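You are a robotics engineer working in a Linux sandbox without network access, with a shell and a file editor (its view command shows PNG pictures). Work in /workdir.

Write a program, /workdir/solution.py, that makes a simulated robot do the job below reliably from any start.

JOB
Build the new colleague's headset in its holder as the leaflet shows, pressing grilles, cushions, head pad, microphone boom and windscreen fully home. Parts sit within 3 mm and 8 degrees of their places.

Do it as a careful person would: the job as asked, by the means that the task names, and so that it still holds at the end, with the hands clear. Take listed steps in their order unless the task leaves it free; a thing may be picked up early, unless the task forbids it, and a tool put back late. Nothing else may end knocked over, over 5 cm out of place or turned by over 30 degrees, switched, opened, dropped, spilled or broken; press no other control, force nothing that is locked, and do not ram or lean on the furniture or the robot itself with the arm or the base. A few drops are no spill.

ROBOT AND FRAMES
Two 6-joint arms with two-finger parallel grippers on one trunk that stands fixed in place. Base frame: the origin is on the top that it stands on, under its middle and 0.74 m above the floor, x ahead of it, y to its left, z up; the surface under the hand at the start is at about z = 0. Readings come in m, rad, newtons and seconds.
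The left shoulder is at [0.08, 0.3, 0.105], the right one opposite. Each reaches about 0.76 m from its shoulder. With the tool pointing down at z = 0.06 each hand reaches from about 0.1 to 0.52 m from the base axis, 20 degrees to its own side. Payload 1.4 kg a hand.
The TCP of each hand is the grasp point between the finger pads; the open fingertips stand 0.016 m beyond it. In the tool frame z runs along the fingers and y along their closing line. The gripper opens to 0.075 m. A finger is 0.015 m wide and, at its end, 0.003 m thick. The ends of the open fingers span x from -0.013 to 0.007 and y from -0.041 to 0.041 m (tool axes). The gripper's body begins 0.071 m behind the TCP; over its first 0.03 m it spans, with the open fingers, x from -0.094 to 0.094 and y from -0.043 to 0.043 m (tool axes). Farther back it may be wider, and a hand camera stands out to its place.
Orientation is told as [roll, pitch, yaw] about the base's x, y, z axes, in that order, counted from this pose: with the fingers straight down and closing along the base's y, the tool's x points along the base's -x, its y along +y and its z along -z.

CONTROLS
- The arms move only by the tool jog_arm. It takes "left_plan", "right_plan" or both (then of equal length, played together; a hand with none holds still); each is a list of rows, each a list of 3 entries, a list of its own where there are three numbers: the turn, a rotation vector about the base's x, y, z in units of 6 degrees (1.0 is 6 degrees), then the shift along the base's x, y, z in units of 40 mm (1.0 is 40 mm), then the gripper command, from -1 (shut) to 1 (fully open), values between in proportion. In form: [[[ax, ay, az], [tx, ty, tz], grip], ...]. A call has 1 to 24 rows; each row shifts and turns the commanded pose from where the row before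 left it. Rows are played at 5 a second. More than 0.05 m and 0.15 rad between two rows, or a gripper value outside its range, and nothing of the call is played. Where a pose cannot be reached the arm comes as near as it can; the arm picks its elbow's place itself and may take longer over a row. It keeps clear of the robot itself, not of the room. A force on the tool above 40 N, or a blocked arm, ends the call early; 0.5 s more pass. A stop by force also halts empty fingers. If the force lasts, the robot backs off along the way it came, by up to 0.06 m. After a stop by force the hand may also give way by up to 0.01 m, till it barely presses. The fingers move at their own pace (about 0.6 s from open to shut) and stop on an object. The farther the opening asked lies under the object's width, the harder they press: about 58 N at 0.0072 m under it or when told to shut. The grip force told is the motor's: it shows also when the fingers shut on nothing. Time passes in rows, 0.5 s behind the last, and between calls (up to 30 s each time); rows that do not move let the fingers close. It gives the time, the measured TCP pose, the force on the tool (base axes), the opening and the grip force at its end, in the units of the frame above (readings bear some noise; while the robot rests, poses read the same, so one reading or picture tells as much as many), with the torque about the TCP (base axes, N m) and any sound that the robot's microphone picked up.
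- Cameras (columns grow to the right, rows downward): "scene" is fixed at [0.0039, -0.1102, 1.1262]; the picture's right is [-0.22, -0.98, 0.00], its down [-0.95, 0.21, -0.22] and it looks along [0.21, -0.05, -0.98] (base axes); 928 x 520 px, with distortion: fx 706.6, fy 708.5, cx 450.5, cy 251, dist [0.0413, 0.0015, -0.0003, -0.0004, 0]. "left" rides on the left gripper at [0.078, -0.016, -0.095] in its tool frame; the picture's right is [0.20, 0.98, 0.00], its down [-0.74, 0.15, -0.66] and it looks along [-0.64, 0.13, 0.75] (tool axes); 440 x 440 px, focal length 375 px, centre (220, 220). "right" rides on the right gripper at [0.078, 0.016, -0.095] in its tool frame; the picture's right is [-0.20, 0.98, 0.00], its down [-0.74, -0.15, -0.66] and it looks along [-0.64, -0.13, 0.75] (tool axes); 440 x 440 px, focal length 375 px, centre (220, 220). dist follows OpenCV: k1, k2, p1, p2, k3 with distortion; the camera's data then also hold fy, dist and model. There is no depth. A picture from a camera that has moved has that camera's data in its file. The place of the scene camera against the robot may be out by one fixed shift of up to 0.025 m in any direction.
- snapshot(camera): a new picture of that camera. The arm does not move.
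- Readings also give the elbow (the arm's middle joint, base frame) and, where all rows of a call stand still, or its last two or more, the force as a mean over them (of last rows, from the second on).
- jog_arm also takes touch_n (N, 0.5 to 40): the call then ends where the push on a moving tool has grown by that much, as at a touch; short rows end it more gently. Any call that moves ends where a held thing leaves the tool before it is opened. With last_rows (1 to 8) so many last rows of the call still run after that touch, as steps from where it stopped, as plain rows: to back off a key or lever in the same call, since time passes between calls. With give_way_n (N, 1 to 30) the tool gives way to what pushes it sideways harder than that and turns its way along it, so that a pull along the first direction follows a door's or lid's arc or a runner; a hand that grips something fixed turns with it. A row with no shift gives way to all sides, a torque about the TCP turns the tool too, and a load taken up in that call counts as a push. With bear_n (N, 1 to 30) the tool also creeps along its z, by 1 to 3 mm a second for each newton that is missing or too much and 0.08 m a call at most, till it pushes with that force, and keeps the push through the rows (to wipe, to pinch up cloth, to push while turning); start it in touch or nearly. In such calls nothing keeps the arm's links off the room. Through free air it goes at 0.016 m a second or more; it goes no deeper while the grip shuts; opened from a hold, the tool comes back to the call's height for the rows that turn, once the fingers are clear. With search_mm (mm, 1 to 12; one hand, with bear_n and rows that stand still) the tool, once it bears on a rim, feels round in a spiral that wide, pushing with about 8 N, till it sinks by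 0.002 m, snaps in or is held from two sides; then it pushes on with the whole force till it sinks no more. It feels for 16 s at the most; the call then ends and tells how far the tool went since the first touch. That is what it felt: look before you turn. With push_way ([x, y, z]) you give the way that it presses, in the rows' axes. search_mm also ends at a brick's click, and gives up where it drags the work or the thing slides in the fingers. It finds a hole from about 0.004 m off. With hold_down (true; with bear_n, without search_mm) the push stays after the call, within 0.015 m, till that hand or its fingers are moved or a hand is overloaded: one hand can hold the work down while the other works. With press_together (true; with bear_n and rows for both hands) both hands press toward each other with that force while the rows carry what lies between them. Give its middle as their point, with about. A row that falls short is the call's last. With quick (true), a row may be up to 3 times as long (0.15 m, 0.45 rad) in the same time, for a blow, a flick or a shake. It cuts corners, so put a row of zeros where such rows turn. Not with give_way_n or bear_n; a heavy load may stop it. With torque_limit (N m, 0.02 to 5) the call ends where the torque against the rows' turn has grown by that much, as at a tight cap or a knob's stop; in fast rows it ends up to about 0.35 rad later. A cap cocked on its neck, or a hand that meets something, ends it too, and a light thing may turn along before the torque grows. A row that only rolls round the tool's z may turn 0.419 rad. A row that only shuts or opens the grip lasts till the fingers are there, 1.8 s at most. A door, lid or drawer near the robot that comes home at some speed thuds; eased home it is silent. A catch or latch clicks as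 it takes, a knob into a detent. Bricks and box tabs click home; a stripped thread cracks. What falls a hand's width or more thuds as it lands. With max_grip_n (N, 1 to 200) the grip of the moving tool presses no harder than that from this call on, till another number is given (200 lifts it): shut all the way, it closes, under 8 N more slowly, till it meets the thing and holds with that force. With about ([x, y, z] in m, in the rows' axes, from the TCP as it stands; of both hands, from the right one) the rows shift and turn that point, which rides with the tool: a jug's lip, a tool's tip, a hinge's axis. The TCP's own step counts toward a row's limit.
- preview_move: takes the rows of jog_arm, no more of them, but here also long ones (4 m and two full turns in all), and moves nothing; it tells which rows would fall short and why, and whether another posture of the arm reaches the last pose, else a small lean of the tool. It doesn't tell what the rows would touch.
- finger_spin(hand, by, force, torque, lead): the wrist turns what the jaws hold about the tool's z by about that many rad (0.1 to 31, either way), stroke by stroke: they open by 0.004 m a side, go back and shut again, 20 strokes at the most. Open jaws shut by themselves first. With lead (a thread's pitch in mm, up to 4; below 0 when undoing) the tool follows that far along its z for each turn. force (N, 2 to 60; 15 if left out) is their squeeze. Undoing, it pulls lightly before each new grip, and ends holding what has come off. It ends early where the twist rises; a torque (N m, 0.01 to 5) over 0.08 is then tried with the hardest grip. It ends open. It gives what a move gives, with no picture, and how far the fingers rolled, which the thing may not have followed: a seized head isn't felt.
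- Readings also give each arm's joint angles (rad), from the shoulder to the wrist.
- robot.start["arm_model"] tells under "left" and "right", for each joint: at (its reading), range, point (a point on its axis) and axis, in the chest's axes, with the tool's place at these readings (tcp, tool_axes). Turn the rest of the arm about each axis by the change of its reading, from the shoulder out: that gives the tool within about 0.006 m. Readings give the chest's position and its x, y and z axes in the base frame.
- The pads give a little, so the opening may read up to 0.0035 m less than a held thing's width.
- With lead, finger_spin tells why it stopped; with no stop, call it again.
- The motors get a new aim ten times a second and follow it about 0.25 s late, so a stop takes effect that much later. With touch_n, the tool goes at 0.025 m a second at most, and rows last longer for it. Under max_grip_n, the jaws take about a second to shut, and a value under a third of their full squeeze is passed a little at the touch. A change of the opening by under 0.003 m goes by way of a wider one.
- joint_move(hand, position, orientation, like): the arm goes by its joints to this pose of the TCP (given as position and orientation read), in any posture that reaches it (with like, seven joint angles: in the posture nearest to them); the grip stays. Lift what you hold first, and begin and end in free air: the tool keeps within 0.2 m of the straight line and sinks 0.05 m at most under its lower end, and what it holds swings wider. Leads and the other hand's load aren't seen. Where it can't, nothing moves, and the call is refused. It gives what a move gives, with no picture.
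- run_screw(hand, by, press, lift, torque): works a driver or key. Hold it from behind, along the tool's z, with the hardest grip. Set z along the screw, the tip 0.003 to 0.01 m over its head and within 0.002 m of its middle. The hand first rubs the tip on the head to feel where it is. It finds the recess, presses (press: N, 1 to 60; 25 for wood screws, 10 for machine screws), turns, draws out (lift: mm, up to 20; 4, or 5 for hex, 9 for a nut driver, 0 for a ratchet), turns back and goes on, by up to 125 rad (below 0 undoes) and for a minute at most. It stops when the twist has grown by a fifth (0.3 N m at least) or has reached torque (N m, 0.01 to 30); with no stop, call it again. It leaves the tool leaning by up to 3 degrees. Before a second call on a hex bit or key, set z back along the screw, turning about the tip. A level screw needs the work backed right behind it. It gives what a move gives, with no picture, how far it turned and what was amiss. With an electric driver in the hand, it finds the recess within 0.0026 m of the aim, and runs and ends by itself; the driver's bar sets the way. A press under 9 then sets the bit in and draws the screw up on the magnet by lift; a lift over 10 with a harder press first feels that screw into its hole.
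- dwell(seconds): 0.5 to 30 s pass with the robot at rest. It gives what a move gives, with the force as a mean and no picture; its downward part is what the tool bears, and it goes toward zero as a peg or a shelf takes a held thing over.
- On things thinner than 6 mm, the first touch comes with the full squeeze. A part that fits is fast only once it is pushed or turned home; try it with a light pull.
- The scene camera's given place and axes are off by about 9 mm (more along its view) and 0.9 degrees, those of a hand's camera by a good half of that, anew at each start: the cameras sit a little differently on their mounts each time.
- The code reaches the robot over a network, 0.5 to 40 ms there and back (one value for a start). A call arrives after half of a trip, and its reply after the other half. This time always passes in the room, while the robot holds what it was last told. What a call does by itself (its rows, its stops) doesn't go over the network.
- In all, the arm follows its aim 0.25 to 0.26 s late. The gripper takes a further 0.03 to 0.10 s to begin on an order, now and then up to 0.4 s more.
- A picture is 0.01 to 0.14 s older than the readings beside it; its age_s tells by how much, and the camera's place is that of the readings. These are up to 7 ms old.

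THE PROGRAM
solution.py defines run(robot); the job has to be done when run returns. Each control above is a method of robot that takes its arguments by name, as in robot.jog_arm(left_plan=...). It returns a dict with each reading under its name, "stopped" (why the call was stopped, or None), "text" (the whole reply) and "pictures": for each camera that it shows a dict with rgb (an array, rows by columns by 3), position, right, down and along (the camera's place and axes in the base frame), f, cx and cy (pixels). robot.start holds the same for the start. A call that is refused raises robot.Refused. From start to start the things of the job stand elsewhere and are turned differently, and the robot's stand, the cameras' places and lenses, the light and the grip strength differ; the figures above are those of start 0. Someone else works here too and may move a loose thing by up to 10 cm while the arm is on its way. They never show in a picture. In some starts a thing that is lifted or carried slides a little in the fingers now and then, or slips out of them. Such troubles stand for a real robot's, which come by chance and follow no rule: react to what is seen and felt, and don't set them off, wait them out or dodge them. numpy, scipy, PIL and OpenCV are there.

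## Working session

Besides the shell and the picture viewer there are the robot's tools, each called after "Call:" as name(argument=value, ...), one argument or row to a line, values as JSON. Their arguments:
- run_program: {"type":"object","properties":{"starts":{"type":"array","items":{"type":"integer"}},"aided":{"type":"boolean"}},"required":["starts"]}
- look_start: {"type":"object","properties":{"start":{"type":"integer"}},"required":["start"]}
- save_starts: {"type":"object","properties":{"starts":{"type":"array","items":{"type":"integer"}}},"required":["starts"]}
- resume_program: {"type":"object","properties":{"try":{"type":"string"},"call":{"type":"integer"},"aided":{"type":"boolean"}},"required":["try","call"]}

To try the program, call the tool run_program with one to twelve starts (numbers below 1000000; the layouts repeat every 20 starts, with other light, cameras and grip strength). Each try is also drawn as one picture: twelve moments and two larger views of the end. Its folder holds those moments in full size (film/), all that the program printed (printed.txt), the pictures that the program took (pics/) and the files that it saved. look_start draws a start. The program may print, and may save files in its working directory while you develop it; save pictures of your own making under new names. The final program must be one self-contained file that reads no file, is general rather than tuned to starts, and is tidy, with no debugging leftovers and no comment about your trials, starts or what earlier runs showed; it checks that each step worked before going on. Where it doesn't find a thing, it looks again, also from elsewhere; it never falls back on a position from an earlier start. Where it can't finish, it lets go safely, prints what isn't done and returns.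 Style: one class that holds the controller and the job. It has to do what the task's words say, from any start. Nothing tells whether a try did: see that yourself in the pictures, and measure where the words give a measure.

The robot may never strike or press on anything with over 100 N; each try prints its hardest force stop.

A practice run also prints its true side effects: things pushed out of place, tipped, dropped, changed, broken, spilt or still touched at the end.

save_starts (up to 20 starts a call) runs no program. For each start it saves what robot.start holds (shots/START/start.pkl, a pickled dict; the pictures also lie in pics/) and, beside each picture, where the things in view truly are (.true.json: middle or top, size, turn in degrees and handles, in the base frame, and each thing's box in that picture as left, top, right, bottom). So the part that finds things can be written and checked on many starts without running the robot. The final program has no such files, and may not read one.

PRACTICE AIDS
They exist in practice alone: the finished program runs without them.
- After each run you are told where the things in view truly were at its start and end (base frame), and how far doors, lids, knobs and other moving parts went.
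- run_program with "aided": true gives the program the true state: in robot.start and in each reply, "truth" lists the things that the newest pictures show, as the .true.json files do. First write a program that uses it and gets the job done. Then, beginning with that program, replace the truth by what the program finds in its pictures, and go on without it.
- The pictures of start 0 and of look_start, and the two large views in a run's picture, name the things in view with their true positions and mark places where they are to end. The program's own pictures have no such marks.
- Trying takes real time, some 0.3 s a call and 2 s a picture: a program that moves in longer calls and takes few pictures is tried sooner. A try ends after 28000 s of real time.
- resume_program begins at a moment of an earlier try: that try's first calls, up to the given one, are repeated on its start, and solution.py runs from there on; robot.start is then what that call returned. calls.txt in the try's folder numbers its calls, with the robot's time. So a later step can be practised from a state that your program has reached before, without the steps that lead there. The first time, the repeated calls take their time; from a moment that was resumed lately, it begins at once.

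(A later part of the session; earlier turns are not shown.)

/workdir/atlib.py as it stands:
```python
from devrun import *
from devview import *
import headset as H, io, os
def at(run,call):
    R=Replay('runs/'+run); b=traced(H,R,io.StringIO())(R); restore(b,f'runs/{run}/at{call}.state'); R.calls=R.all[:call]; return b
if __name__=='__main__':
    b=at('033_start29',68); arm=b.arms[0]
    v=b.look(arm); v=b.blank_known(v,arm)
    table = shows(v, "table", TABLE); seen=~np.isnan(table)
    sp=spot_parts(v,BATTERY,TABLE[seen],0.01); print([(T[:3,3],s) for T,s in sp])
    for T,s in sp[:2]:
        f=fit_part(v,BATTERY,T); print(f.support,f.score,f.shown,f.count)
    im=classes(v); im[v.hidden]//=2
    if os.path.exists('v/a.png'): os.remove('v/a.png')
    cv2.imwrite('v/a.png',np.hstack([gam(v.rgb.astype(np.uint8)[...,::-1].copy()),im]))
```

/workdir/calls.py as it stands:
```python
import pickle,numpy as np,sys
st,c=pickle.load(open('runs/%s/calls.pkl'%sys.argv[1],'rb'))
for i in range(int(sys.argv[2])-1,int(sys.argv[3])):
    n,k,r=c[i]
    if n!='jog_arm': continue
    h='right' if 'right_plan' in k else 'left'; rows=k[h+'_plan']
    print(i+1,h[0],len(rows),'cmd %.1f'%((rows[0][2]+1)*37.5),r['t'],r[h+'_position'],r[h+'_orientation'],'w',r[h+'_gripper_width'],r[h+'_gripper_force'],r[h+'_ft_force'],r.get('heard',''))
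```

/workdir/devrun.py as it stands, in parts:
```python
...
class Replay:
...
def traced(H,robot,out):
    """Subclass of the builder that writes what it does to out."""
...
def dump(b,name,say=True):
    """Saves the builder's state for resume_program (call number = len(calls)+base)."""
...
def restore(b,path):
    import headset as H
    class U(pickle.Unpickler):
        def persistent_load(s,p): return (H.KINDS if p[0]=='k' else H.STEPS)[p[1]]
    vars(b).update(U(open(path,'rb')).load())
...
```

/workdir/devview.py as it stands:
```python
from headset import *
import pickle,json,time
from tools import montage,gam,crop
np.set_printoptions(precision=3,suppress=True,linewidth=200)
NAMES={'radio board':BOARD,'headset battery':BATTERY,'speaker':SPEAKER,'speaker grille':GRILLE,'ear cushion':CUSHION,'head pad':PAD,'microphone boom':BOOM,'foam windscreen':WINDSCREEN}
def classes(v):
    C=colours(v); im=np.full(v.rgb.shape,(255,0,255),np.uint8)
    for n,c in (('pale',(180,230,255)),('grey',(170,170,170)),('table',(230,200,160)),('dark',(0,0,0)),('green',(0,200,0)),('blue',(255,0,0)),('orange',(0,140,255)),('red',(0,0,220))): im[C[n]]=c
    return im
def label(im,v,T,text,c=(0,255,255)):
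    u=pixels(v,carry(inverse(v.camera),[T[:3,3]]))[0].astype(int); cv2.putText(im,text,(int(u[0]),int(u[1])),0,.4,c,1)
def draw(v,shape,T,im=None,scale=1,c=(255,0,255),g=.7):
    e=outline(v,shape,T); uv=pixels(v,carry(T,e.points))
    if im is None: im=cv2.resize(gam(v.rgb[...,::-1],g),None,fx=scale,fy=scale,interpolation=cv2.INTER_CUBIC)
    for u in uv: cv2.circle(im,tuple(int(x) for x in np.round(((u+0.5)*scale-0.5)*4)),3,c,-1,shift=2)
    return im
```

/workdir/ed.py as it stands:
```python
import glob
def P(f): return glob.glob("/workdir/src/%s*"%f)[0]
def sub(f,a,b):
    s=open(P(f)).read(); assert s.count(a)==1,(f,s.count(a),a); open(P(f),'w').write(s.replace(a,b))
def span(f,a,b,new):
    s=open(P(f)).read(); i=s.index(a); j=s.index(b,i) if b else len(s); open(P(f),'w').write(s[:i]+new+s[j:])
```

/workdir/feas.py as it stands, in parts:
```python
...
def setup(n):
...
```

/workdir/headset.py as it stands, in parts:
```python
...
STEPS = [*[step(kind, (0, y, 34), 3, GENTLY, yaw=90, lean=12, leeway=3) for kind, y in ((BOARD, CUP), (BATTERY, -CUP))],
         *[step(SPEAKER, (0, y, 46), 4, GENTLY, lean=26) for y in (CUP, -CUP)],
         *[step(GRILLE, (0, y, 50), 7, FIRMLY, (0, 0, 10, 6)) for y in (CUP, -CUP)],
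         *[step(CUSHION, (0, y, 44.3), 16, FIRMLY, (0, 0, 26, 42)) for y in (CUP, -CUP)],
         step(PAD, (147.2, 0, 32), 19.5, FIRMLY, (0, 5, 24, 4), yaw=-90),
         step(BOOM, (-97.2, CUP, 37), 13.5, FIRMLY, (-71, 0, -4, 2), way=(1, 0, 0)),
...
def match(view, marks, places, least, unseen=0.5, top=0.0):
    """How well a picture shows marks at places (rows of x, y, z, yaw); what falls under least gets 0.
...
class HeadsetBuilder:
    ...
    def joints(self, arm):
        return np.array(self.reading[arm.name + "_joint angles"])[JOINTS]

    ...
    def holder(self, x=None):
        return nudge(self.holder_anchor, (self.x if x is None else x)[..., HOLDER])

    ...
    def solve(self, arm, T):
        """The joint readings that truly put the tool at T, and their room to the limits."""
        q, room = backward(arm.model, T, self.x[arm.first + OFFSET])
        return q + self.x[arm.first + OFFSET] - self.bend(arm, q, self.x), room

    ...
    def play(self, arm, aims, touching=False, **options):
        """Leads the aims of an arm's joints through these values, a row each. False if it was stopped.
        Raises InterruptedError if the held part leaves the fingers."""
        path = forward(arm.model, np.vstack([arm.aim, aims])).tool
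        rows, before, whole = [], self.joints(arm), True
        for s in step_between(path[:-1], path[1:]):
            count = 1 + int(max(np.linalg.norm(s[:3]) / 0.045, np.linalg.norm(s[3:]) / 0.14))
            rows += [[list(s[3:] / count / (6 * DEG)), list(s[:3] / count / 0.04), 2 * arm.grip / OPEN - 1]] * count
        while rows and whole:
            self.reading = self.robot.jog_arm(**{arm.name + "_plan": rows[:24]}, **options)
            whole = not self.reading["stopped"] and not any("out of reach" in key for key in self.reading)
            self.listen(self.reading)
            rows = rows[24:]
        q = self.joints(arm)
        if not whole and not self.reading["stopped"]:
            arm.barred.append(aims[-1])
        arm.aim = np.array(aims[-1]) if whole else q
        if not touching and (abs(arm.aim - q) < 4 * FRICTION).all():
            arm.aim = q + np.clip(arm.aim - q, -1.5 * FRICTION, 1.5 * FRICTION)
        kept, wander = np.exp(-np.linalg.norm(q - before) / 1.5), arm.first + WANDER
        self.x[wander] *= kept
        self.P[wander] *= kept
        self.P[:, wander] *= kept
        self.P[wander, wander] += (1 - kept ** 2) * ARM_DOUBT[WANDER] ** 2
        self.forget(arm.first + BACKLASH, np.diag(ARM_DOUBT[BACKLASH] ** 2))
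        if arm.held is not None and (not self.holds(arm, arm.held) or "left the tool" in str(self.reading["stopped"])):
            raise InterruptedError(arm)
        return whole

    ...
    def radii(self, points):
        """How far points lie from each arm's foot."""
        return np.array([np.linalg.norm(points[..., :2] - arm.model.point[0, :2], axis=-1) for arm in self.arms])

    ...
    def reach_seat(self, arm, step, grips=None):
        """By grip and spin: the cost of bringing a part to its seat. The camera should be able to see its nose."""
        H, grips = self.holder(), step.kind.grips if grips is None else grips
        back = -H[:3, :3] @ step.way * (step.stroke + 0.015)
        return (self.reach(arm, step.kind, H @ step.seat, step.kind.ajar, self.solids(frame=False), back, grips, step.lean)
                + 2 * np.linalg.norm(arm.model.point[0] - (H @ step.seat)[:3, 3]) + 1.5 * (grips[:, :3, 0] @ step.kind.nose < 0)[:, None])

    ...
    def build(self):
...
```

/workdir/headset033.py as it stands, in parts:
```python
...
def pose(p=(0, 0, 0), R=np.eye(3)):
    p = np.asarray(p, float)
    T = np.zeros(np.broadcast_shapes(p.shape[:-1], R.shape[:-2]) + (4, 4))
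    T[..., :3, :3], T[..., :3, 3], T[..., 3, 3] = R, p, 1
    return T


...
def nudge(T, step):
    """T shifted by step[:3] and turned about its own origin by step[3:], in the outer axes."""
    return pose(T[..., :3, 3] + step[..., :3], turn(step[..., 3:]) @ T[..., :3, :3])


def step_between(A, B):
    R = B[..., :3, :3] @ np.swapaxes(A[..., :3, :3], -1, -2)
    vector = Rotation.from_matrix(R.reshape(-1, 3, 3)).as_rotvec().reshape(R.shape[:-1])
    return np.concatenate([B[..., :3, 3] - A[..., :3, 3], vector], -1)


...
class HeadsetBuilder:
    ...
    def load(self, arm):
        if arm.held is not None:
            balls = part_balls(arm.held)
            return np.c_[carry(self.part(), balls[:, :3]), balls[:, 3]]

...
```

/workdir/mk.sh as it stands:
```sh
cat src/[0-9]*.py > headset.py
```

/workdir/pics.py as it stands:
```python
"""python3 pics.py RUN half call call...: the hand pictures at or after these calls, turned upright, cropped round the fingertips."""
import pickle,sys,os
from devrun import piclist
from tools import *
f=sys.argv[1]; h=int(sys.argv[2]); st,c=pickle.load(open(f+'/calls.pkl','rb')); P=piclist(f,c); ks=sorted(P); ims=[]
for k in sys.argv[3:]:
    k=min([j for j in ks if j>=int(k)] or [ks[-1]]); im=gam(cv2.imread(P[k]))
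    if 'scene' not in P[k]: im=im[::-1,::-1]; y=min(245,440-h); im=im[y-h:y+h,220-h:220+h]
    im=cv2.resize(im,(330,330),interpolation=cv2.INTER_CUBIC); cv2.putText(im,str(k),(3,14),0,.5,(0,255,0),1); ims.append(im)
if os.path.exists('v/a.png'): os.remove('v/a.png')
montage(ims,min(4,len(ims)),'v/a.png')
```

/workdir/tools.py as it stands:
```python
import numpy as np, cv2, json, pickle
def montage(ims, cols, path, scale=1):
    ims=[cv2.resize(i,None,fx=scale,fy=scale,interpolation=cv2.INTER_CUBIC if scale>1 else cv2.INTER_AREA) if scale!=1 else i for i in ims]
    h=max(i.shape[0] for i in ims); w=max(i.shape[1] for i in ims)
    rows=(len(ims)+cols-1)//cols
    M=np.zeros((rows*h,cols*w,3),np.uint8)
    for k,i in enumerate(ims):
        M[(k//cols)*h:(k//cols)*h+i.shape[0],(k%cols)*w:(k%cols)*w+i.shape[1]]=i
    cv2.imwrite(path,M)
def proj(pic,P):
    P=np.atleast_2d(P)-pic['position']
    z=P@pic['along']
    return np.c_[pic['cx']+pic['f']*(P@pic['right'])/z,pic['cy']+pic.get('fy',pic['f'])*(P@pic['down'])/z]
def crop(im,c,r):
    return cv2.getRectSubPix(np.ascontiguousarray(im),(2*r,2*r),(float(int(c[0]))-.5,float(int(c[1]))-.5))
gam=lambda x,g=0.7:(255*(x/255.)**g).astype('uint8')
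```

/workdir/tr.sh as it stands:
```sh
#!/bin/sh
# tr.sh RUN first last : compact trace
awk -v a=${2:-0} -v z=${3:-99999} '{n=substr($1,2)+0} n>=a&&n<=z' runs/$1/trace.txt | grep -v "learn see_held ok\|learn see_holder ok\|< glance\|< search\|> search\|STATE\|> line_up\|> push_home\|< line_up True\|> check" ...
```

```bash
cd /workdir && ./tr.sh 033_start25 687 760 | cut -c1-120; python3 pics.py runs/033_start25 200 691 695 697 699 714 720 741 749; python3 calls.py 033_start25 737 743 | cut -c1-170
```

```text
glance [687]
[691] > pick left cushion
[695] learn see_part ok sup 0.88 n 146 surp 4 [ 0. -1.8 2. 2.8 8. 1. ]
[697] learn see_part ok sup 0.88 n 146 surp 7 [-1.3 -1.9 0.3 1.4 1.2 2.3]
[698] press 2 F [ 0.2 2. 20.1]
[699] FEEL False shift 0.4 tip now 25.9 F [0.2, 2.0, 20.1] mount [0. 0. 0.]
[700] < pick False
[700] > pick left cushion
[704] learn see_part ok sup 0.88 n 157 surp 0 [-0.3 -0.8 -0.3 -0.3 -1.3 2.5]
[706] learn see_part ok sup 0.86 n 164 surp 10 [-0.3 -2.3 0.4 0.3 6.2 -2.4]
[707] press 2 F [-2.5 1.6 20.3]
[708] FEEL False shift 0.5 tip now 27.3 F [-2.5, 1.6, 20.3] mount [0. 0. 0.]
[709] < pick False
[709] > pick left cushion
[713] learn see_part ok sup 0.90 n 165 surp 1 [ 1. 0.7 1.8 1.2 -10.2 12.1]
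[715] learn see_part ok sup 0.83 n 173 surp 3 [-0.5 -1.5 0.4 4.9 5.2 -3.1]
[716] press 2 F [ 4. -0.6 8.8]
[717] FEEL True shift 0.2 tip now 1.5 F [4.0, -0.6, 8.8] mount [-0. -0. 0.]
[723] < pick False
[723] > pick left cushion
[727] learn see_part ok sup 0.89 n 153 surp 0 [ 1.8 -0.4 0.1 0.9 1.8 -1.6]
[729] learn see_part WIDE 0.06 sup 0.83 n 180 surp 13 [-7.6 -2.6 0.5 31.7 8.7 -6.9]
[730] press 2 F [ 3. 0. 10.8]
[731] FEEL True shift 0.2 tip now 3.3 F [3.0, 0.0, 10.8] mount [-0. 0. 0.]
[737] < pick False
[737] > pick left cushion
[741] learn see_part ok sup 0.87 n 159 surp 1 [-0.1 -0.3 0.9 2.5 -2.8 0.9]
[742] PLAY CUT stopped in row 4 (left hand): the force on the tool passed its limit at 40 N (the readings are from after
[743] < pick False
[743] > pick left cushion
[747] learn see_part ok sup 0.89 n 162 surp 0 [ 0.3 0.5 0.5 0.2 6.5 -7.1]
[749] learn see_part ok sup 0.88 n 188 surp 2 [-0.2 -1.4 -0.3 1.5 -2.7 0.3]
[750] press 2 F [ 0.8 -0.6 6.1]
[751] FEEL True shift 0.1 tip now 0.8 F [0.8, -0.6, 6.1] mount [-0. -0. 0.]
[758] < pick True
[758] > mount left cushion
[760] work True [-1.2 4.4 29.9 5.7 21.1 4.2] w 57.0
737 l 5 cmd 75.0 1204.8 [0.4103, 0.3392, 0.0759] [0.187, -0.152, -0.173] w 0.0746 0.1 [0.8, 0.4, -0.1] 
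738 l 9 cmd 75.0 1207.2 [0.4125, 0.3448, 0.0782] [0.135, -0.136, -0.712] w 0.0746 0.1 [-1.2, -0.9, -1.3] 
740 l 3 cmd 75.0 1208.8 [0.4238, 0.3432, 0.067] [0.08, -0.136, -0.764] w 0.0746 0.1 [-1.0, -1.0, 0.0] 
742 l 5 cmd 75.0 1210.0 [0.4055, 0.3422, 0.0188] [0.054, -0.112, -0.766] w 0.0746 0.0 [-0.4, -1.3, 1.2] 
743 l 5 cmd 75.0 1211.5 [0.4042, 0.3418, 0.0568] [0.052, -0.11, -0.768] w 0.0746 0.0 [0.0, 0.4, 0.0] 
```

View /workdir/v/a.png

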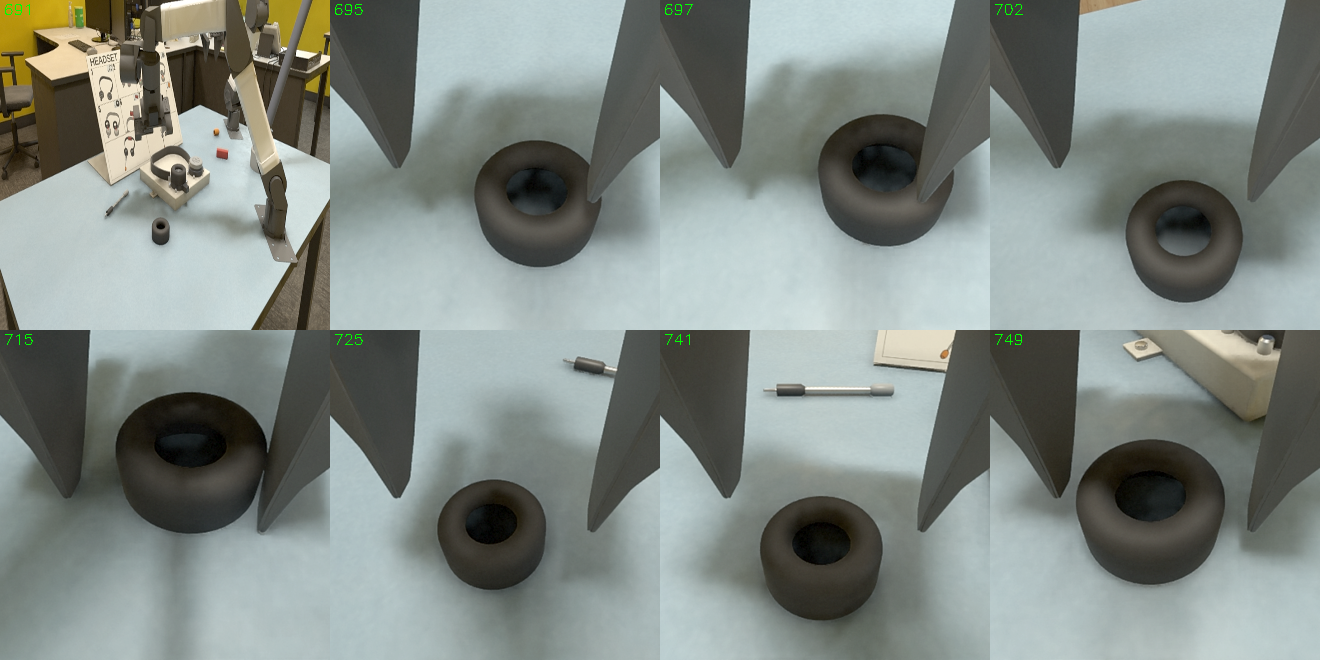

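```bash
cd /workdir && cat > t.py <<'E'
import pickle,numpy as np,sys
import headset033 as H
np.set_printoptions(precision=0,suppress=True,linewidth=200)
st,c=pickle.load(open('runs/033_start25/calls.pkl','rb'))
from scipy.spatial.transform import Rotation
def rd(r,n): return H.pose(r[n+'_position'],Rotation.from_euler('xyz',r[n+'_orientation']).as_matrix())
T=None
for i,(n,k,r) in enumerate(c,1):
    if n=='jog_arm' and 'left_plan' in k:
        if i>=655 and T is None: T=rd(r,'left'); continue
        if T is not None and i<760:
            for row in k['left_plan']: T=H.nudge(T,np.r_[np.array(row[1])*.04,np.array(row[0])*6*H.DEG])
            print(i,len(k['left_plan']),H.step_between(rd(r,'left'),T)*1000,np.round(r['left_joint angles'],2).tolist(),[str(v)[:150] for kk,v in r.items() if 'reach' in kk or kk=='stopped' and v])
            if r['stopped']: T=rd(r,'left')
E
python3 t.py | cut -c1-260 | awk 'NR<16 || NR%5==0'
```

```text
669 24 [ 16.   2.  11. -51.  19. -53.] [0.34, 0.35, 0.0, 1.51, 0.9, 1.69, -0.02] []
670 2 [ 15.   2.  11. -49.  25. -54.] [0.34, 0.35, 0.0, 1.51, 0.89, 1.69, -0.03] []
673 20 [ 14.   0.   4. -54. -41. -43.] [-1.0, -0.51, 0.0, 1.96, 1.24, 1.64, 0.02] []
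689 21 [ 17.  -0.   6. -10. -71.   8.] [0.12, 0.53, 0.0, 1.18, 1.39, 1.27, 1.84] []
692 11 [ 15.   4.  10. -26. -72. -29.] [-0.18, 0.46, 0.0, 1.45, 1.26, 1.66, 1.04] []
694 3 [ 15.   2.   3. -49. -56. -22.] [-0.19, 0.47, 0.0, 1.52, 1.18, 1.65, 0.99] []
696 4 [ 22.   4. -17. -26. -67. -20.] [-0.21, 0.47, 0.0, 1.58, 1.14, 1.61, 0.97] []
698 7 [ -5.   6. -33.  -3.  64. -20.] [-0.21, 0.44, 0.0, 1.64, 1.08, 1.61, 0.97] []
699 3 [  2.   2.  -3. -18.   3. -34.] [-0.2, 0.42, 0.0, 1.66, 1.08, 1.62, 1.01] []
700 5 [ 17.   5.  13. -27. -79. -25.] [-0.19, 0.38, 0.0, 1.58, 1.26, 1.65, 1.02] []
701 8 [ 17.   3.   6.  -4. -75. -14.] [-0.22, 0.39, 0.0, 1.55, 1.24, 1.63, 1.51] []
703 3 [ 16.   2.   8.  -8. -81. -18.] [-0.22, 0.39, 0.0, 1.64, 1.15, 1.62, 1.51] []
705 4 [ 20.   4. -18.   3. -65. -17.] [-0.22, 0.39, 0.0, 1.7, 1.11, 1.6, 1.5] []
707 6 [ -6.   1. -34.   7.  51. -22.] [-0.23, 0.37, 0.0, 1.73, 1.08, 1.6, 1.5] []
708 3 [  1.   1.  -3.   5.  -3. -20.] [-0.23, 0.36, 0.0, 1.73, 1.09, 1.59, 1.52] []
716 7 [ -5.  14. -11.  -7.  69. -27.] [-0.14, 0.5, 0.0, 1.63, 0.98, 1.63, 0.36] []
721 5 [ 11.   1.   2. -66.  -2. -24.] [-0.1, 0.52, 0.0, 1.59, 1.04, 1.71, 0.42] []
728 6 [ 14.   6. -19. -88.  47. -18.] [-0.06, 0.53, 0.0, 1.6, 1.02, 1.63, -0.27] []
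734 5 [ 10.  -1.  -1. -77.  56. -26.] [-0.02, 0.45, 0.0, 1.68, 0.9, 1.72, -0.2] []
740 3 [ 15.   4.   6. -48.  67. -34.] [-0.05, 0.35, 0.0, 1.63, 1.01, 1.53, -0.81] []
748 4 [-1.  2. -4.  4.  5.  8.] [0.07, 0.38, 0.0, 1.76, 0.98, 1.62, -1.48] []
754 5 [-3.  0.  1. -0.  2.  8.] [0.06, 0.38, 0.0, 1.76, 0.97, 1.62, -1.5] []
```

```bash
cd /workdir && cat > t.py <<'E'
import sys,io,os,importlib.util
folder='/workdir/runs/033_start25'
spec=importlib.util.spec_from_file_location('headset',folder+'/headset_used.py'); H=importlib.util.module_from_spec(spec); sys.modules['headset']=H; spec.loader.exec_module(H)
from devrun import *
R=Replay(folder); os.chdir('/tmp'); T=traced(H,R,io.StringIO())
class S(T):
    def play(s,arm,aims,*a,**k):
        ok=T.play(s,arm,aims,*a,**k); n=len(R.calls)
        if 655<n<760 and arm.name=='left' and (n<702 or n>735): print(n,ok,k,((arm.aim-s.joints(arm))*1000).round(),((aims[-1]-s.joints(arm))*1000).round(),[v for kk,v in s.reading.items() if 'reach' in kk])
        if n>760: raise SystemExit
        return ok
S(R).build()
E
timeout 500 python3 t.py | cut -c1-220; python3 - <<'E'
import pickle
st,c=pickle.load(open('/workdir/runs/033_start25/calls.pkl','rb'))
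for i in (666,667,668): print(i+0, {k:v for k,v in c[i-1][2].items() if 'right' not in k and k!='pictures'}, len(c[i-1][1].get('left_plan',[])))
E
```

```text
668 False {} [0. 0. 0. 0. 0. 0.] [ 24.   3.  51.  33. -26.  35.] ['row 21 (row 21: joint 4 at its end (1 is at the shoulder); short by 0.01 m and 0.017 rad)']
670 True {} [ -42.   56. -124.   70.  -88.  -68.] [ -42.   56. -124.   70.  -88.  -68.] []
673 True {} [ -3.  51. -48.  17. -79. -14.] [ -3.  51. -48.  17. -79. -14.] []
689 True {} [ -4.   5. -20. -57.   2.   5.] [ -4.   5. -20. -57.   2.   5.] []
692 True {} [-19.  -8. -31. -35. -39. -46.] [-19.  -8. -31. -35. -39. -46.] []
694 True {} [-24.  15. -34. -29. -58. -44.] [-24.  15. -34. -29. -58. -44.] []
696 True {} [ -14.   47.   -4. -105.  -39.  -32.] [ -14.   47.   -4. -105.  -39.  -32.] []
698 True {'touching': True} [-13.  81.  22. -45.  13. -32.] [-13.  81.  22. -45.  13. -32.] []
699 True {'touching': True} [-10.  20. -13.  -3. -16. -42.] [-10.  20. -13.  -3. -16. -42.] []
700 True {} [-21.  -4. -51. -20. -41. -46.] [-21.  -4. -51. -20. -41. -46.] []
701 True {} [ -8.  -3. -17. -54. -19. -21.] [ -8.  -3. -17. -54. -19. -21.] []
736 True {'touching': True} [ -27.   84. -127.  105.  -84.  -42.] [ -27.   84. -127.  105.  -84.  -42.] []
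737 True {} [ -34.   69. -150.   89.  -86.  -50.] [ -34.   69. -150.   89.  -86.  -50.] []
738 True {} [ -31.  123. -193.  139.  -62.  -56.] [ -31.  123. -193.  139.  -62.  -56.] []
740 True {} [ -28.  124. -203.  154.  -52.  -55.] [ -28.  124. -203.  154.  -52.  -55.] []
742 False {} [0. 0. 0. 0. 0. 0.] [ -28.  157. -120.   61.  -58.  -68.] []
743 True {} [  0. -10. -14.   9.   0.   0.] [  0. -10. -19.  12.   0.   0.] []
744 True {} [ 2.  5. -3.  4.  9. -9.] [ 2.  5. -3.  4.  9. -9.] []
746 True {} [  2. -15.  14.  -6.   8.  -8.] [  2. -18.  14.  -6.   8.  -8.] []
748 True {} [-3. 11.  8. -9.  6.  5.] [ -3.  11.   8. -10.   6.   5.] []
750 True {'touching': True} [ -2.  20.  23. -21.  -9.   3.] [ -2.  20.  23. -21.  -9.   3.] []
751 True {'touching': True} [ 0.  1.  0. -4.  0.  0.] [ 0.  1.  0. -4.  0.  0.] []
752 True {} [  0. -13.  -9.   9.   0.  -5.] [  0. -13.  -9.   9.   0.  -5.] []
753 True {'touching': True} [ 0. -6.  6.  5.  0.  1.] [ 0. -6.  6.  5.  0.  1.] []
754 True {'touching': True} [ 0. -4.  8.  3.  2.  9.] [ 0. -4.  8.  3.  2.  9.] []
755 True {'touching': True} [-1. -4.  2.  4.  4.  4.] [-1. -4.  2.  4.  4.  4.] []
756 True {'touching': True, 'max_grip_n': 30} [-3. -4.  2. -1.  4.  1.] [-3. -4.  2. -1.  4.  1.] []
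757 True {} [ -1. -10.  -2.   1.   4.   1.] [ -1. -10.  -2.   1.   4.   1.] []
759 True {} [  6. -10.  11.  -8.  -2.   5.] [  6. -10.  11.  -8.  -2.   5.] []
666 {'stopped': None, 'taken': ''} 0
667 {'stopped': None, 't': 1089.5, 'left_position': [0.1727, 0.4708, 0.1991], 'left_orientation': [0.004, -0.455, 1.009], 'left_ft_force': [0.4, 0.5, 0.3], 'left_wrist_torque': [0.02, 0.0, -0.04], 'left_gripper_width': 0.0746, 'left_gripper_force': 0.0, 'left_joint angles': [-0.981, -0.457, 0.0, 1.894, 1.25, 1.587, 0.026], 'left_elbow': [0.0059, 0.2199, 0.342], 'chest position': [-0.0001, -0.0001, 0.105], 'chest axes': [[1.0, 0.0, 0.0], [0.0, 1.0, 0.0], [0.0, 0.0, 1.0]]} 0
668 {'stopped': None, 't': 1094.2, 'left_position': [0.591, 0.1744, 0.1081], 'left_orientation': [-0.148, 0.309, 1.665], 'left_ft_force': [0.0, 0.3, 0.0], 'left_wrist_torque': [0.0, -0.12, -0.01], 'left_gripper_width': 0.0746, 'left_gripper_force': 0.0, 'left_joint angles': [0.073, 1.021, 0.0, 0.463, 1.452, 1.297, 1.791], 'left_elbow': [0.305, 0.282, 0.243], 'left hand out of reach, approached as far as the arm can': 'row 21 (row 21: joint 4 at its end (1 is at the shoulder); short by 0.01 m and 0.017 rad)', "left joints allow a turn about the tool's z of": [0.0, -0.175], 'chest position': [-0.0001, -0.0001, 0.105], 'chest axes': [[1.0, 0.0, 0.0], [0.0, 1.0, 0.0], [0.0, 0.0, 1.0]]} 23
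```

```bash
cd /workdir && python3 - <<'E'
from ed import *
sub('4','''        if not touching and (abs(arm.aim - q) < 4 * FRICTION).all():
''','''        free = np.linalg.norm(self.reading[arm.name + "_ft_force"]) < 4 or (abs(arm.aim - q) < 4 * FRICTION).all()
        if free and not touching:
''')
E
./tr.sh 033_start25 843 997 | grep -v "see_part\|FEEL" | cut -c1-110 | head -90; python3 pics.py runs/033_start25 150 845 857 866 874 890 904 975 993
```

```text
[843] < pick True
[843] > mount right microphone boom
[846] learn see_holder WIDE 0.13 sup 0.75 n 116 surp 3 [-2.5 2.1 1.2 -4.6 3.8 -9.9]
[846] work True [-31.6 0.8 -1.9 4.9 7.7 -6.7] w 9.9
[848] learn see_holder WIDE 0.23 sup 0.62 n 156 surp 2 [-1.6 -1.2 -1.4 3.8 -6.5 3.1]
[848] work True [-19.5 -4.3 -6.5 -13.4 -1. 10.3] w 9.9
[850] work True [-14.4 -1.2 -3.3 6.3 -18.9 1.4] w 9.9
[852] work True [-13.2 -5.3 -7.1 -5.5 -19.9 5.8] w 9.9
[854] work True [-13.4 -0.9 -6.3 12.3 -13.1 2.9] w 9.9
[856] work True [-14.3 -2.1 -7.2 5.6 -3.8 3.5] w 9.9
[858] work True [-15. 0.2 -1.9 15.7 -0.4 3.5] w 9.9
[860] work True [-14.9 -1.4 -0.3 7.2 2.4 2.6] w 9.9
[861] press 0 F [ 0.6 1. -0.1]
[862] work True [-12.7 -2.2 -2. -2.8 4.2 16.3] w 9.9
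[863] press 3 F [-3.3 3.3 -0.1]
[864] learn see_holder WIDE 0.10 sup 0.63 n 162 surp 5 [-0.4 -2.6 -3.1 6.2 -7.3 5.7]
[864] work True [-12.6 -3.3 -1.9 0.2 5.1 26. ] w 9.9
[865] press 6 F [-5.5 5. -0.4]
[866] learn see_holder WIDE 0.11 sup 0.65 n 162 surp 4 [ -0.1 -2.1 -2.8 7.5 -10. 7.6]
[866] work True [-12.7 -3.4 -1. -3.6 7.2 28.6] w 9.9
[867] press 9 F [-8.1 7.5 1.5]
[868] learn see_holder WIDE 0.10 sup 0.64 n 160 surp 4 [ 0.3 -2.5 -2.3 6.5 -5.6 6.4]
[868] work True [-13. -3.1 -1.2 0.3 11.2 27.8] w 9.9
[868] < push_home False
[871] learn see_holder NO sup 0.11 n 144 surp 2 [-0.1 1.9 1.7 -4.1 3.6 -4.2]
[871] work False [-25.3 -1.8 0.5 0.4 2.6 1.2] w 9.9
[874] learn see_holder WIDE 0.10 sup 0.66 n 153 surp 11 [ 0.5 4.8 4.9 -6.9 5.8 -6.3]
[874] work True [-17.1 1.3 1.5 1.6 -5.7 -13. ] w 9.9
[876] work True [-17.8 -1.8 -6.3 -6.9 -3.8 3.1] w 9.9
[878] work True [-17. 2.2 4.4 14.3 -6.3 -1.7] w 9.9
[880] work True [-14.4 -0.8 -2.7 2. -16.1 0.2] w 9.9
[882] work True [-14.3 1.3 6.1 12.1 -6.5 -6.8] w 9.9
[884] work True [-15.2 -0.8 -1.4 -0.6 -2.2 -1.1] w 9.9
[886] work True [-15.6 1.3 1.2 8.8 0.3 -2.8] w 9.9
[888] work True [-14.9 -1.9 -1.7 -5.1 -0.7 -2.7] w 9.9
[890] press 0 F [-0.3 4.3 -0.4]
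[891] work True [-13. -1.7 -6.4 -11. 7.9 8.2] w 9.9
[892] press 3 F [-2.1 3.6 -1.5]
[893] work True [ -3.5 -2.5 -8.2 -15.8 -6. 8.8] w 9.9
[894] press 3 F [-2.5 4.4 -0.4]
[895] work True [ -3.5 -3. -7.7 -10.2 -2.3 14.2] w 9.9
[896] press 6 F [-4.3 6.1 -2.1]
[897] work True [ -3.2 -3.2 -7.3 -12.4 5. 14.6] w 9.9
[898] press 9 F [-7.2 8.3 -2. ]
[899] learn see_holder WIDE 0.48 sup 0.66 n 154 surp 5 [-1.2 -1.4 -2.7 3.2 -7.7 3. ]
[899] work True [ -3. -3.8 -7.3 -19.8 3.9 13.8] w 9.9
[900] press 12 F [-7.8 10.8 -1.7]
[901] work True [ -2.6 -4.3 -7.3 -17.2 2.6 15.2] w 9.9
[902] press 15 F [-11.2 10.7 -2.6]
[903] learn see_holder WIDE 0.13 sup 0.66 n 153 surp 4 [-0.1 -2.5 -2.5 5.1 -5.7 5.5]
[903] work True [ -2.7 -4.3 -7.5 -18.5 1.5 16. ] w 9.9
[904] press 18 F [-11.8 16.5 -1.2]
[905] work True [ -2.4 -4.8 -7.6 -20.3 -0.4 18.7] w 9.9
[906] PLAY CUT stopped in row 5 (right hand): the arm was blocked; the commanded pose is now the measured one 
[906] press 21 F [-1.3 0.8 -1.7]
[907] learn see_holder WIDE 0.06 sup 0.35 n 146 surp 9 [ 1. 4. 3.6 -8. 9.6 -8.1]
[907] work True [ -5.4 1.2 -6.1 -14.1 66.4 24.9] w 9.9
[907] < push_home False
[910] learn see_holder NO sup 0.12 n 166 surp 2 [ 2.3 0. 0.1 -0.7 5.1 -0.7]
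[910] work False [-11.9 -5.1 -6.5 -15. -62.9 -32.5] w 9.9
[912] < mount False
[912] > put_down right
[917] press 2 F [-0.2 -0.6 0.3]
[920] < put_down None
[920] > pick left microphone boom
[932] press 2 F [-0.6 1.2 6.6]
[937] learn see_held WIDE 0.51 sup 0.62 n 78 surp 0 [ 0.1 -1.7 0. 16.6 -1.3 7.6]
[937] < pick True
[937] > mount left microphone boom
[937] < mount False
[937] > put_down left
[942] press 2 F [0. 0.2 3.3]
[945] < put_down None
[945] > pick left microphone boom
[953] press 2 F [-1.3 0.5 7.1]
[962] < pick True
[962] > mount left microphone boom
[969] learn see_holder WIDE 0.20 sup 0.48 n 102 surp 7 [ -1.2 4.1 4.4 -14.7 -5.6 7.1]
[969] work True [-26.1 -0.9 0.1 7.3 -4.8 2.9] w 10.2
[971] work True [-14.1 2.5 -0.5 4.1 4.2 -20.6] w 10.2
[973] work True [-13.9 2. 0.7 -11.7 6.5 -18.6] w 10.2
[975] work True [-14.1 2.4 0.4 -9.6 6.7 -17.1] w 10.2
[977] work True [-15.1 -0.6 0.1 -7.8 11. -2.8] w 10.2
[979] work True [-15.5 2.4 0.8 1.6 -2. -3.3] w 10.2
[981] work True [-14.5 2.9 1.2 3.3 -3.8 -5.5] w 10.2
[983] work True [-14.3 0.8 1. 0.6 -1.7 -1.9] w 10.2
[985] press 0 F [-1.3 2.6 0.2]
[986] work True [-9.8 -0. 1.3 -4.3 11.4 3. ] w 10.2
[987] press 0 F [-3.4 4.1 3.1]
[988] work True [-6.9 -0.1 1.6 -3.1 19.3 1.9] w 10.2
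```

View /workdir/v/a.png

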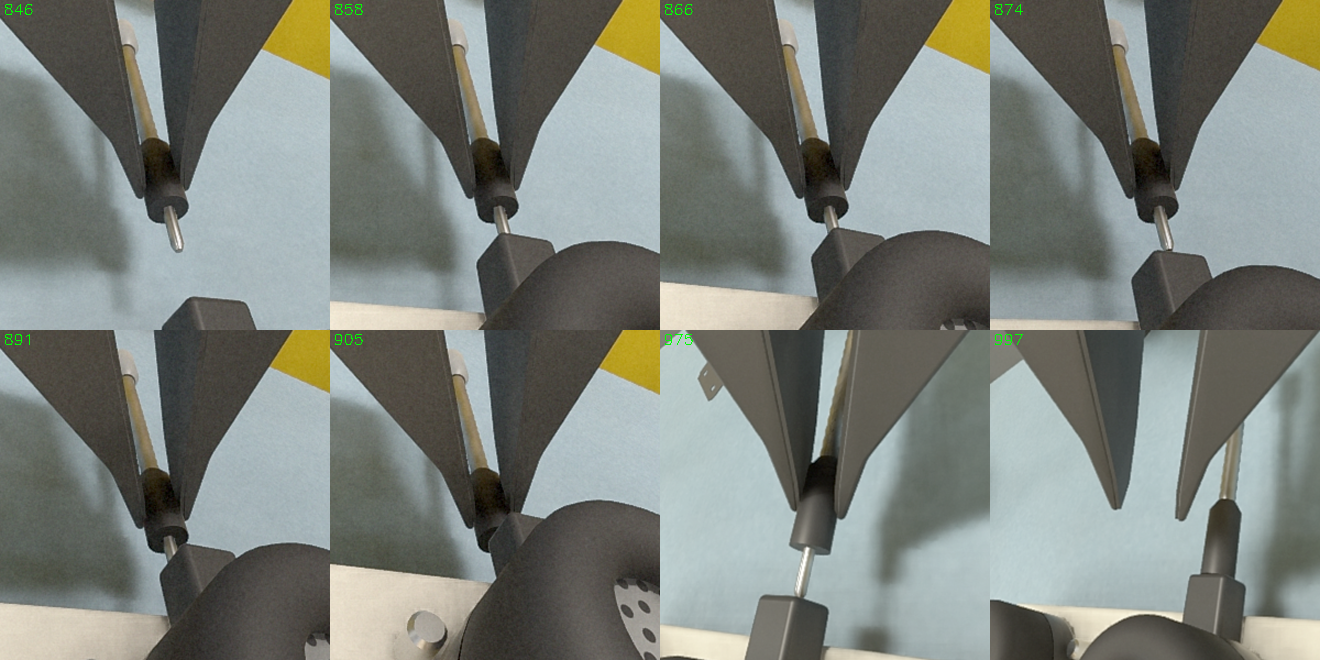

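```bash
cd /workdir && cat > t.py <<'E'
import sys,io,os,importlib.util
folder='/workdir/runs/033_start25'
spec=importlib.util.spec_from_file_location('headset',folder+'/headset_used.py'); H=importlib.util.module_from_spec(spec); sys.modules['headset']=H; spec.loader.exec_module(H)
from devrun import *
R=Replay(folder); os.chdir('/tmp'); T=traced(H,R,io.StringIO())
class S(T):
    def play(s,arm,aims,*a,**k):
        q0=s.joints(arm); a0=arm.aim.copy()
        ok=T.play(s,arm,aims,*a,**k); n=len(R.calls); q=s.joints(arm)
        r=lambda v:' '.join('%4.0f'%x for x in v*1000)
        if 843<n<893 or 968<n<985: print(n,sys._getframe(1).f_code.co_name[:5],'daim',r(aims[-1]-a0),'| dq',r(q-q0),'| aim-q',r(aims[-1]-q),'| lag',r(arm.lag), q.round(2) if n in(845,847,970) else '')
        if n in (801,826,936): dump(s,folder+'/at%d'%n)
        if n>985: raise SystemExit
        return ok
S(R).build()
E
timeout 580 python3 t.py | cut -c1-220
```

```text
state /workdir/runs/033_start25/at801 at call 801
state /workdir/runs/033_start25/at826 at call 826
845 follo daim  210 1060 -1332 -138   30 -1678 | dq  207 1039 -1327 -148   35 -1666 | aim-q    3   15  -18   14   -5   -8 | lag    2    6    6    3    3    2 [ 1.26  0.98  0.79  0.78  1.67 -1.16]
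847 steer daim  -33  -64   84  -33  -13  -29 | dq  -24  -37   77  -23  -16  -30 | aim-q   -6  -12   -7   -1   -2   -7 | lag    2    6    6    3    3    2 [ 1.24  0.94  0.87  0.76  1.66 -1.18]
849 trim daim    0    0   -0    0   32    0 | dq   -2   -7   10  -12   25   -5 | aim-q   -4   -5  -17   11    5   -2 | lag    2    6    6    3    3    2 
851 trim daim    0    0   13    0   -5    8 | dq    0  -10   28   -7   -4    0 | aim-q   -4    5  -31   18    4    6 | lag    2    6    4    3    4    2 
853 trim daim    0    0   20  -28    0    2 | dq   -3    0    7  -23    2    0 | aim-q   -1    5  -18   14    2    8 | lag    2    6    2    3    4    4 
855 trim daim    0    0   -3    7   -6    4 | dq    0    0    2    0   -9    5 | aim-q   -1    5  -23   21    5    7 | lag    2    6    1    5    4    6 
857 trim daim    0    0    0    0    0    0 | dq    0    0  -14    7    2   -2 | aim-q   -1    5   -8   14    3    9 | lag    2    6    1    7    4    6 
859 trim daim    0    0    0    4   -2    0 | dq    0    0  -10   18   -5    4 | aim-q   -1    5    2    1    6    5 | lag    2    6    0    8    4    6 
861 press daim  -19  -18    0   14  -19  -22 | dq  -13   -2    3    3  -16  -13 | aim-q   -7  -11   -1   12    3   -4 | lag    2    6    1    5    5    6 
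863 press daim  -31   -5   21   23   61    0 | dq   -3  -14   28  -17   -2   -7 | aim-q  -35   -3   -9   52   66    3 | lag    2    6    1    5    5    6 
865 press daim  -24   18   -9   26   55   15 | dq   -4    2   -7   10    0    7 | aim-q  -54   14  -11   67  121   11 | lag    2    6    1    5    5    6 
867 press daim  -24    0   24   28   57    8 | dq   -1   -6   11   -9    4    7 | aim-q  -77   20    3  105  174   12 | lag    2    6    1    5    5    6 
869 relax daim   77  -20   -3 -105 -174  -12 | dq    5    0    0   -8  -16    0 | aim-q   -5    0    0    8   16    0 | lag    2    6    1    5    5    6 
870 steer daim   33   74 -131   74   40   49 | dq   24   54 -107   69   51   42 | aim-q    4   20  -24   13    5    7 | lag    2    6    1    5    5    6 
872 relax daim   -4  -15   13   -9   -5   -7 | dq   -1    0    0    0   -2    0 | aim-q    1    0    0    0    2    0 | lag    2    6    1    5    5    6 
873 steer daim    0   20  -26   12    7    0 | dq    0    7  -21   11    7    0 | aim-q    1   13   -5    1    2    0 | lag    2    6    1    5    5    6 
875 steer daim  -10  -38   47  -28  -21  -19 | dq   -4   -8   44  -30  -12  -14 | aim-q   -5  -16   -2    3   -8   -5 | lag    2    6    1    5    5    6 
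877 trim daim    0    0  -14   13   26    0 | dq   -2   -2  -30   16   12   -5 | aim-q   -3  -13   14    1    7    0 | lag    2    6    1    5    5    6 
879 trim daim    0    0    5    0    0    0 | dq   -1   -7   31  -12    3   -2 | aim-q   -2   -6  -12   13    4    2 | lag    2    6    6    3    6    6 
881 trim daim    0    0   10    0   -2    9 | dq    0    0  -26   17   -3    6 | aim-q   -2   -6   23   -4    4    5 | lag    2    6    4    3    6    6 
883 trim daim    0    0    5   -9   -9    0 | dq   -2    0   25  -16  -12    0 | aim-q    0   -6    4    3    8    5 | lag    2    6    8    3    5    6 
885 trim daim    0    0    0   -5    1    0 | dq    0    0   -5   -5    3    0 | aim-q    0   -6    9    2    6    5 | lag    2    6    6    3    6    6 
887 trim daim    0    0    0    6   -4    0 | dq    0   -2    3   12   -5    3 | aim-q    0   -4    6   -3    7    2 | lag    2    6    6    3    6    6 
889 trim daim    0    0    0   -4    2   -1 | dq    0    0   -3   -5    2   -5 | aim-q    0   -4    9   -2    7    6 | lag    2    6    6    2    6    6 
890 press daim  -20  -23   33  -17  -23  -23 | dq   -9   -5   31  -19  -19   -7 | aim-q  -11  -22   11   -0    3  -10 | lag    2    6    6    1    7    6 
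892 press daim  -26   -7   19   32   63   -5 | dq  -14  -16   33   -5    3  -14 | aim-q  -22  -14   -3   37   63   -1 | lag    2    6    6    1    7    6 
state /workdir/runs/033_start25/at936 at call 936
970 steer daim   44   24  -46    0  -13   34 | dq   36   23  -28   -2   -9   37 | aim-q    0    6   -6   -3  -10   -1 | lag    2   10    3    6    5    5 [-0.27  0.33  2.03  1.29  1.08  1.94]
972 trim daim    0    0    0    5    0    0 | dq    0    9   -9   17   -2   -2 | aim-q    0   -3    3  -15   -7    1 | lag    2   10    3    6    5    5 
974 trim daim    0    0    0   12    6    0 | dq    0    0    0   -1    2    3 | aim-q    0   -3    3   -2   -3   -2 | lag    2   10    3    7    5    5 
976 trim daim    0  -22    9  -12    0   16 | dq    2  -18   23  -13   -2   18 | aim-q   -2   -6  -11   -1   -1   -4 | lag    2   10    3    5    4    5 
978 trim daim   -2    0    0    0    0   -3 | dq   -9    0   -5   -1    0  -12 | aim-q    6   -6   -6   -0   -1    5 | lag    2    9    7    4    4    3 
980 trim daim    2    0    5    0    0    3 | dq    4    0   -4    1    0    0 | aim-q    3   -6    2   -1   -1    8 | lag    3    9    7    4    4    4 
982 trim daim    0    0    3    0    0   -1 | dq    3   -1    5   -1   -2    5 | aim-q    0   -5   -0   -0    1    2 | lag    3    9    4    4    4    6 
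984 trim daim    0   -0    0   -1   -1    0 | dq    2   10   -1    7    2    3 | aim-q   -2  -16    1   -8   -2   -1 | lag    3    9    2    4    4    4 
```

```bash
cd /workdir && sh mk.sh; cat > t.py <<'E'
from atlib import *
b=at('033_start25',801); b.mounted=H.STEPS[:9]; b.shunned=[]
st=H.STEPS[9]
on=np.array([b.reach_seat(a,st).min(1) for a in b.arms]); print(on.round(2))
S=b.holder()@st.seat; print(b.radii(S[:3,3]), b.arms[0].model.limits.T)
m=b.arms[0].model; up,fo=np.diff(m.point[1:4],axis=0); print('crook',m.at[1]+m.at[2]-np.arctan2(np.hypot(*fo[:2]),fo[2]))
for a in b.arms:
    c=b.reach_seat(a,st); g,s=np.unravel_index(c.argmin(),c.shape); T=S@st.kind.spins[s]@st.kind.grips[g]; print(g,s,b.solve(a,T))
from feas import setup
for n in range(20):
    bb=setup(n); bb=bb[0] if isinstance(bb,tuple) else bb; out=[]
    for i in (0,1,2,4,6,8,9,10):
        bb.mounted=H.STEPS[:i]; s=H.STEPS[i]; o=[]
        for a in bb.arms:
            c=bb.reach_seat(a,s); g,k=np.unravel_index(c.argmin(),c.shape); q,_=bb.solve(a,bb.holder()@s.seat@s.kind.spins[k]@s.kind.grips[g]); o.append('%.1f(%.1f)'%(c.min(),q[2]) if np.isfinite(c.min()) else '-')
        out.append('/'.join(o))
    if n in (0,1,2,3,5,6,7,9,13): print(n,' '.join(out))
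E
python3 t.py
```

```text
[[2.74 2.29  inf 2.23  inf 2.43  inf 2.66  inf  inf  inf  inf  inf  inf  inf  inf]
 [4.6  3.73  inf 3.97  inf  inf  inf  inf 2.2  2.03 2.5   inf  inf  inf  inf  inf]]
[0.243 0.605] [[-2.583 -1.536  0.035 -1.536  0.035 -2.059]
 [ 3.019  2.059  3.054  1.536  3.107  2.059]]
crook 0.24028266592570158
3 5 (array([ 0.254, -0.055,  2.154,  0.765,  1.475, -0.556]), np.float64(0.7705525588003175))
9 8 (array([ 1.212,  0.894,  0.942,  0.728,  1.645, -1.201]), np.float64(0.2672834829338807))
0 0.9(1.1)/0.8(1.6) -/0.6(2.0) 0.9(1.3)/0.7(1.6) 0.9(1.3)/0.7(1.6) 1.0(1.4)/0.8(1.5) 1.8(0.9)/0.9(1.3) 0.8(1.6)/0.7(2.1) 2.6(1.4)/1.5(2.6)
1 1.0(1.0)/0.7(1.8) -/0.6(2.1) 1.0(1.2)/0.6(1.8) 1.0(1.2)/0.6(1.7) 1.2(1.2)/0.8(1.7) -/0.8(1.4) 1.0(1.4)/0.7(2.2) 2.6(1.3)/0.9(2.4)
2 1.0(1.0)/0.7(1.8) -/0.6(2.1) 1.0(1.2)/0.6(1.8) 1.0(1.2)/0.6(1.7) 1.2(1.2)/0.8(1.7) -/0.8(1.3) 1.0(1.4)/0.7(2.2) 2.6(1.3)/0.9(2.4)
3 -/0.7(1.9) -/0.7(1.7) 1.1(1.0)/0.6(1.7) 1.2(1.0)/0.6(1.7) 1.3(1.1)/0.8(1.7) 1.4(1.0)/1.1(1.1) 1.2(0.9)/2.2(2.2) 4.6(0.9)/2.8(2.1)
5 0.7(1.7)/- 0.7(1.9)/- 0.7(1.6)/- 0.7(1.5)/- 0.8(1.5)/- 1.1(1.1)/1.4(1.0) 2.2(2.1)/2.0(0.9) 0.8(2.6)/4.3(0.9)
6 -/0.7(1.9) -/0.8(1.7) 1.1(1.0)/0.7(1.7) 1.2(1.0)/0.7(1.7) 1.3(1.1)/0.8(1.7) 1.4(1.0)/1.1(1.1) 1.2(0.9)/2.2(2.2) 4.6(0.9)/2.9(2.1)
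7 -/0.7(1.9) -/0.7(1.7) 1.1(1.0)/0.6(1.7) 1.2(1.0)/0.6(1.7) 1.3(1.1)/0.8(1.7) 1.4(1.0)/1.1(1.1) 1.2(0.9)/2.2(2.2) 4.6(0.9)/2.9(2.1)
9 0.8(1.7)/- 0.7(1.9)/- 0.7(1.6)/- 0.7(1.5)/- 0.9(1.5)/- 1.1(1.1)/1.4(1.0) 2.2(2.1)/2.0(0.9) 0.9(2.6)/4.4(1.0)
skip 11 ['radio board', 'headset battery', 'speaker', 'speaker', 'speaker grille', 'ear cushion', 'speaker grille', 'ear cushion', 'head pad', 'microphone boom', 'foam windscreen']Traceback (most recent call last):
  File "/workdir/t.py", line 13, in <module>
    bb.mounted=H.STEPS[:i]; s=H.STEPS[i]; o=[]
    ^^^^^^^^^^
AttributeError: 'NoneType' object has no attribute 'mounted' and no __dict__ for setting new attributes
```

```bash
cd /workdir && cat > t.py <<'E'
import glob,re,pickle,numpy as np
import headset as H
from devrun import restore
for f in sorted(glob.glob('runs/03[0-3]_*/trace.txt')+glob.glob('runs/02[5-9]_*/trace.txt')):
    L=open(f).read().split('\n'); out=[]
    for i,l in enumerate(L):
        m=re.match(r'\[(\d+)\] > mount (\w+) (microphone boom|windscreen|head pad)',l)
        if m:
            e=next((x for x in L[i:] if '< mount' in x),'[0] < mount ?'); n=int(e.split(']')[0][1:])-int(m.group(1))
            b=H.Record()
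            try:
                restore(b,glob.glob(f.replace('trace.txt','s*_%s.state'%m.group(1)))[0]); side='nose' if b.part_anchor[0,0]>0 else 'TAIL'
            except Exception as x: side='?'
            st,c=pickle.load(open(f.replace('trace.txt','calls.pkl'),'rb')); q=[r[m.group(2)+'_joint angles'] for k,kw,r in c[int(m.group(1)):int(m.group(1))+n] if k=='jog_arm']
            if m.group(3)!='head pad': out.append('%s %s %s %d %s q2=%.1f'%(m.group(3)[:4],m.group(2)[0],side,n,e.split()[-1],q[-1][3] if q else 0))
    if out: print(f.split('/')[1],'; '.join(out))
E
python3 t.py
```

```text
025_start0 micr r nose 31 True q2=2.0; wind r nose 18 False q2=2.6
025_start2 micr l nose 30 True q2=1.3; wind r nose 19 False q2=2.5
027_start0 micr r nose 31 True q2=2.0; wind r nose 25 True q2=2.5
027_start4 micr l TAIL 39 False q2=1.6; micr r nose 19 True q2=2.0; wind r nose 158 False q2=2.6; wind r TAIL 26 True q2=2.4
031_start3 micr l nose 33 True q2=0.7; wind r TAIL 22 True q2=2.0
033_start10 micr l nose 32 True q2=1.6; wind r nose 17 True q2=2.5
033_start15 micr l nose 64 True q2=1.0; wind r nose 44 True q2=2.3
033_start16 micr r nose 23 True q2=2.2; wind r nose 20 True q2=2.3
033_start25 micr r nose 69 False q2=0.8; micr l nose 0 False q2=0.0; micr l nose 35 True q2=1.9; wind l nose 20 True q2=2.3
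```

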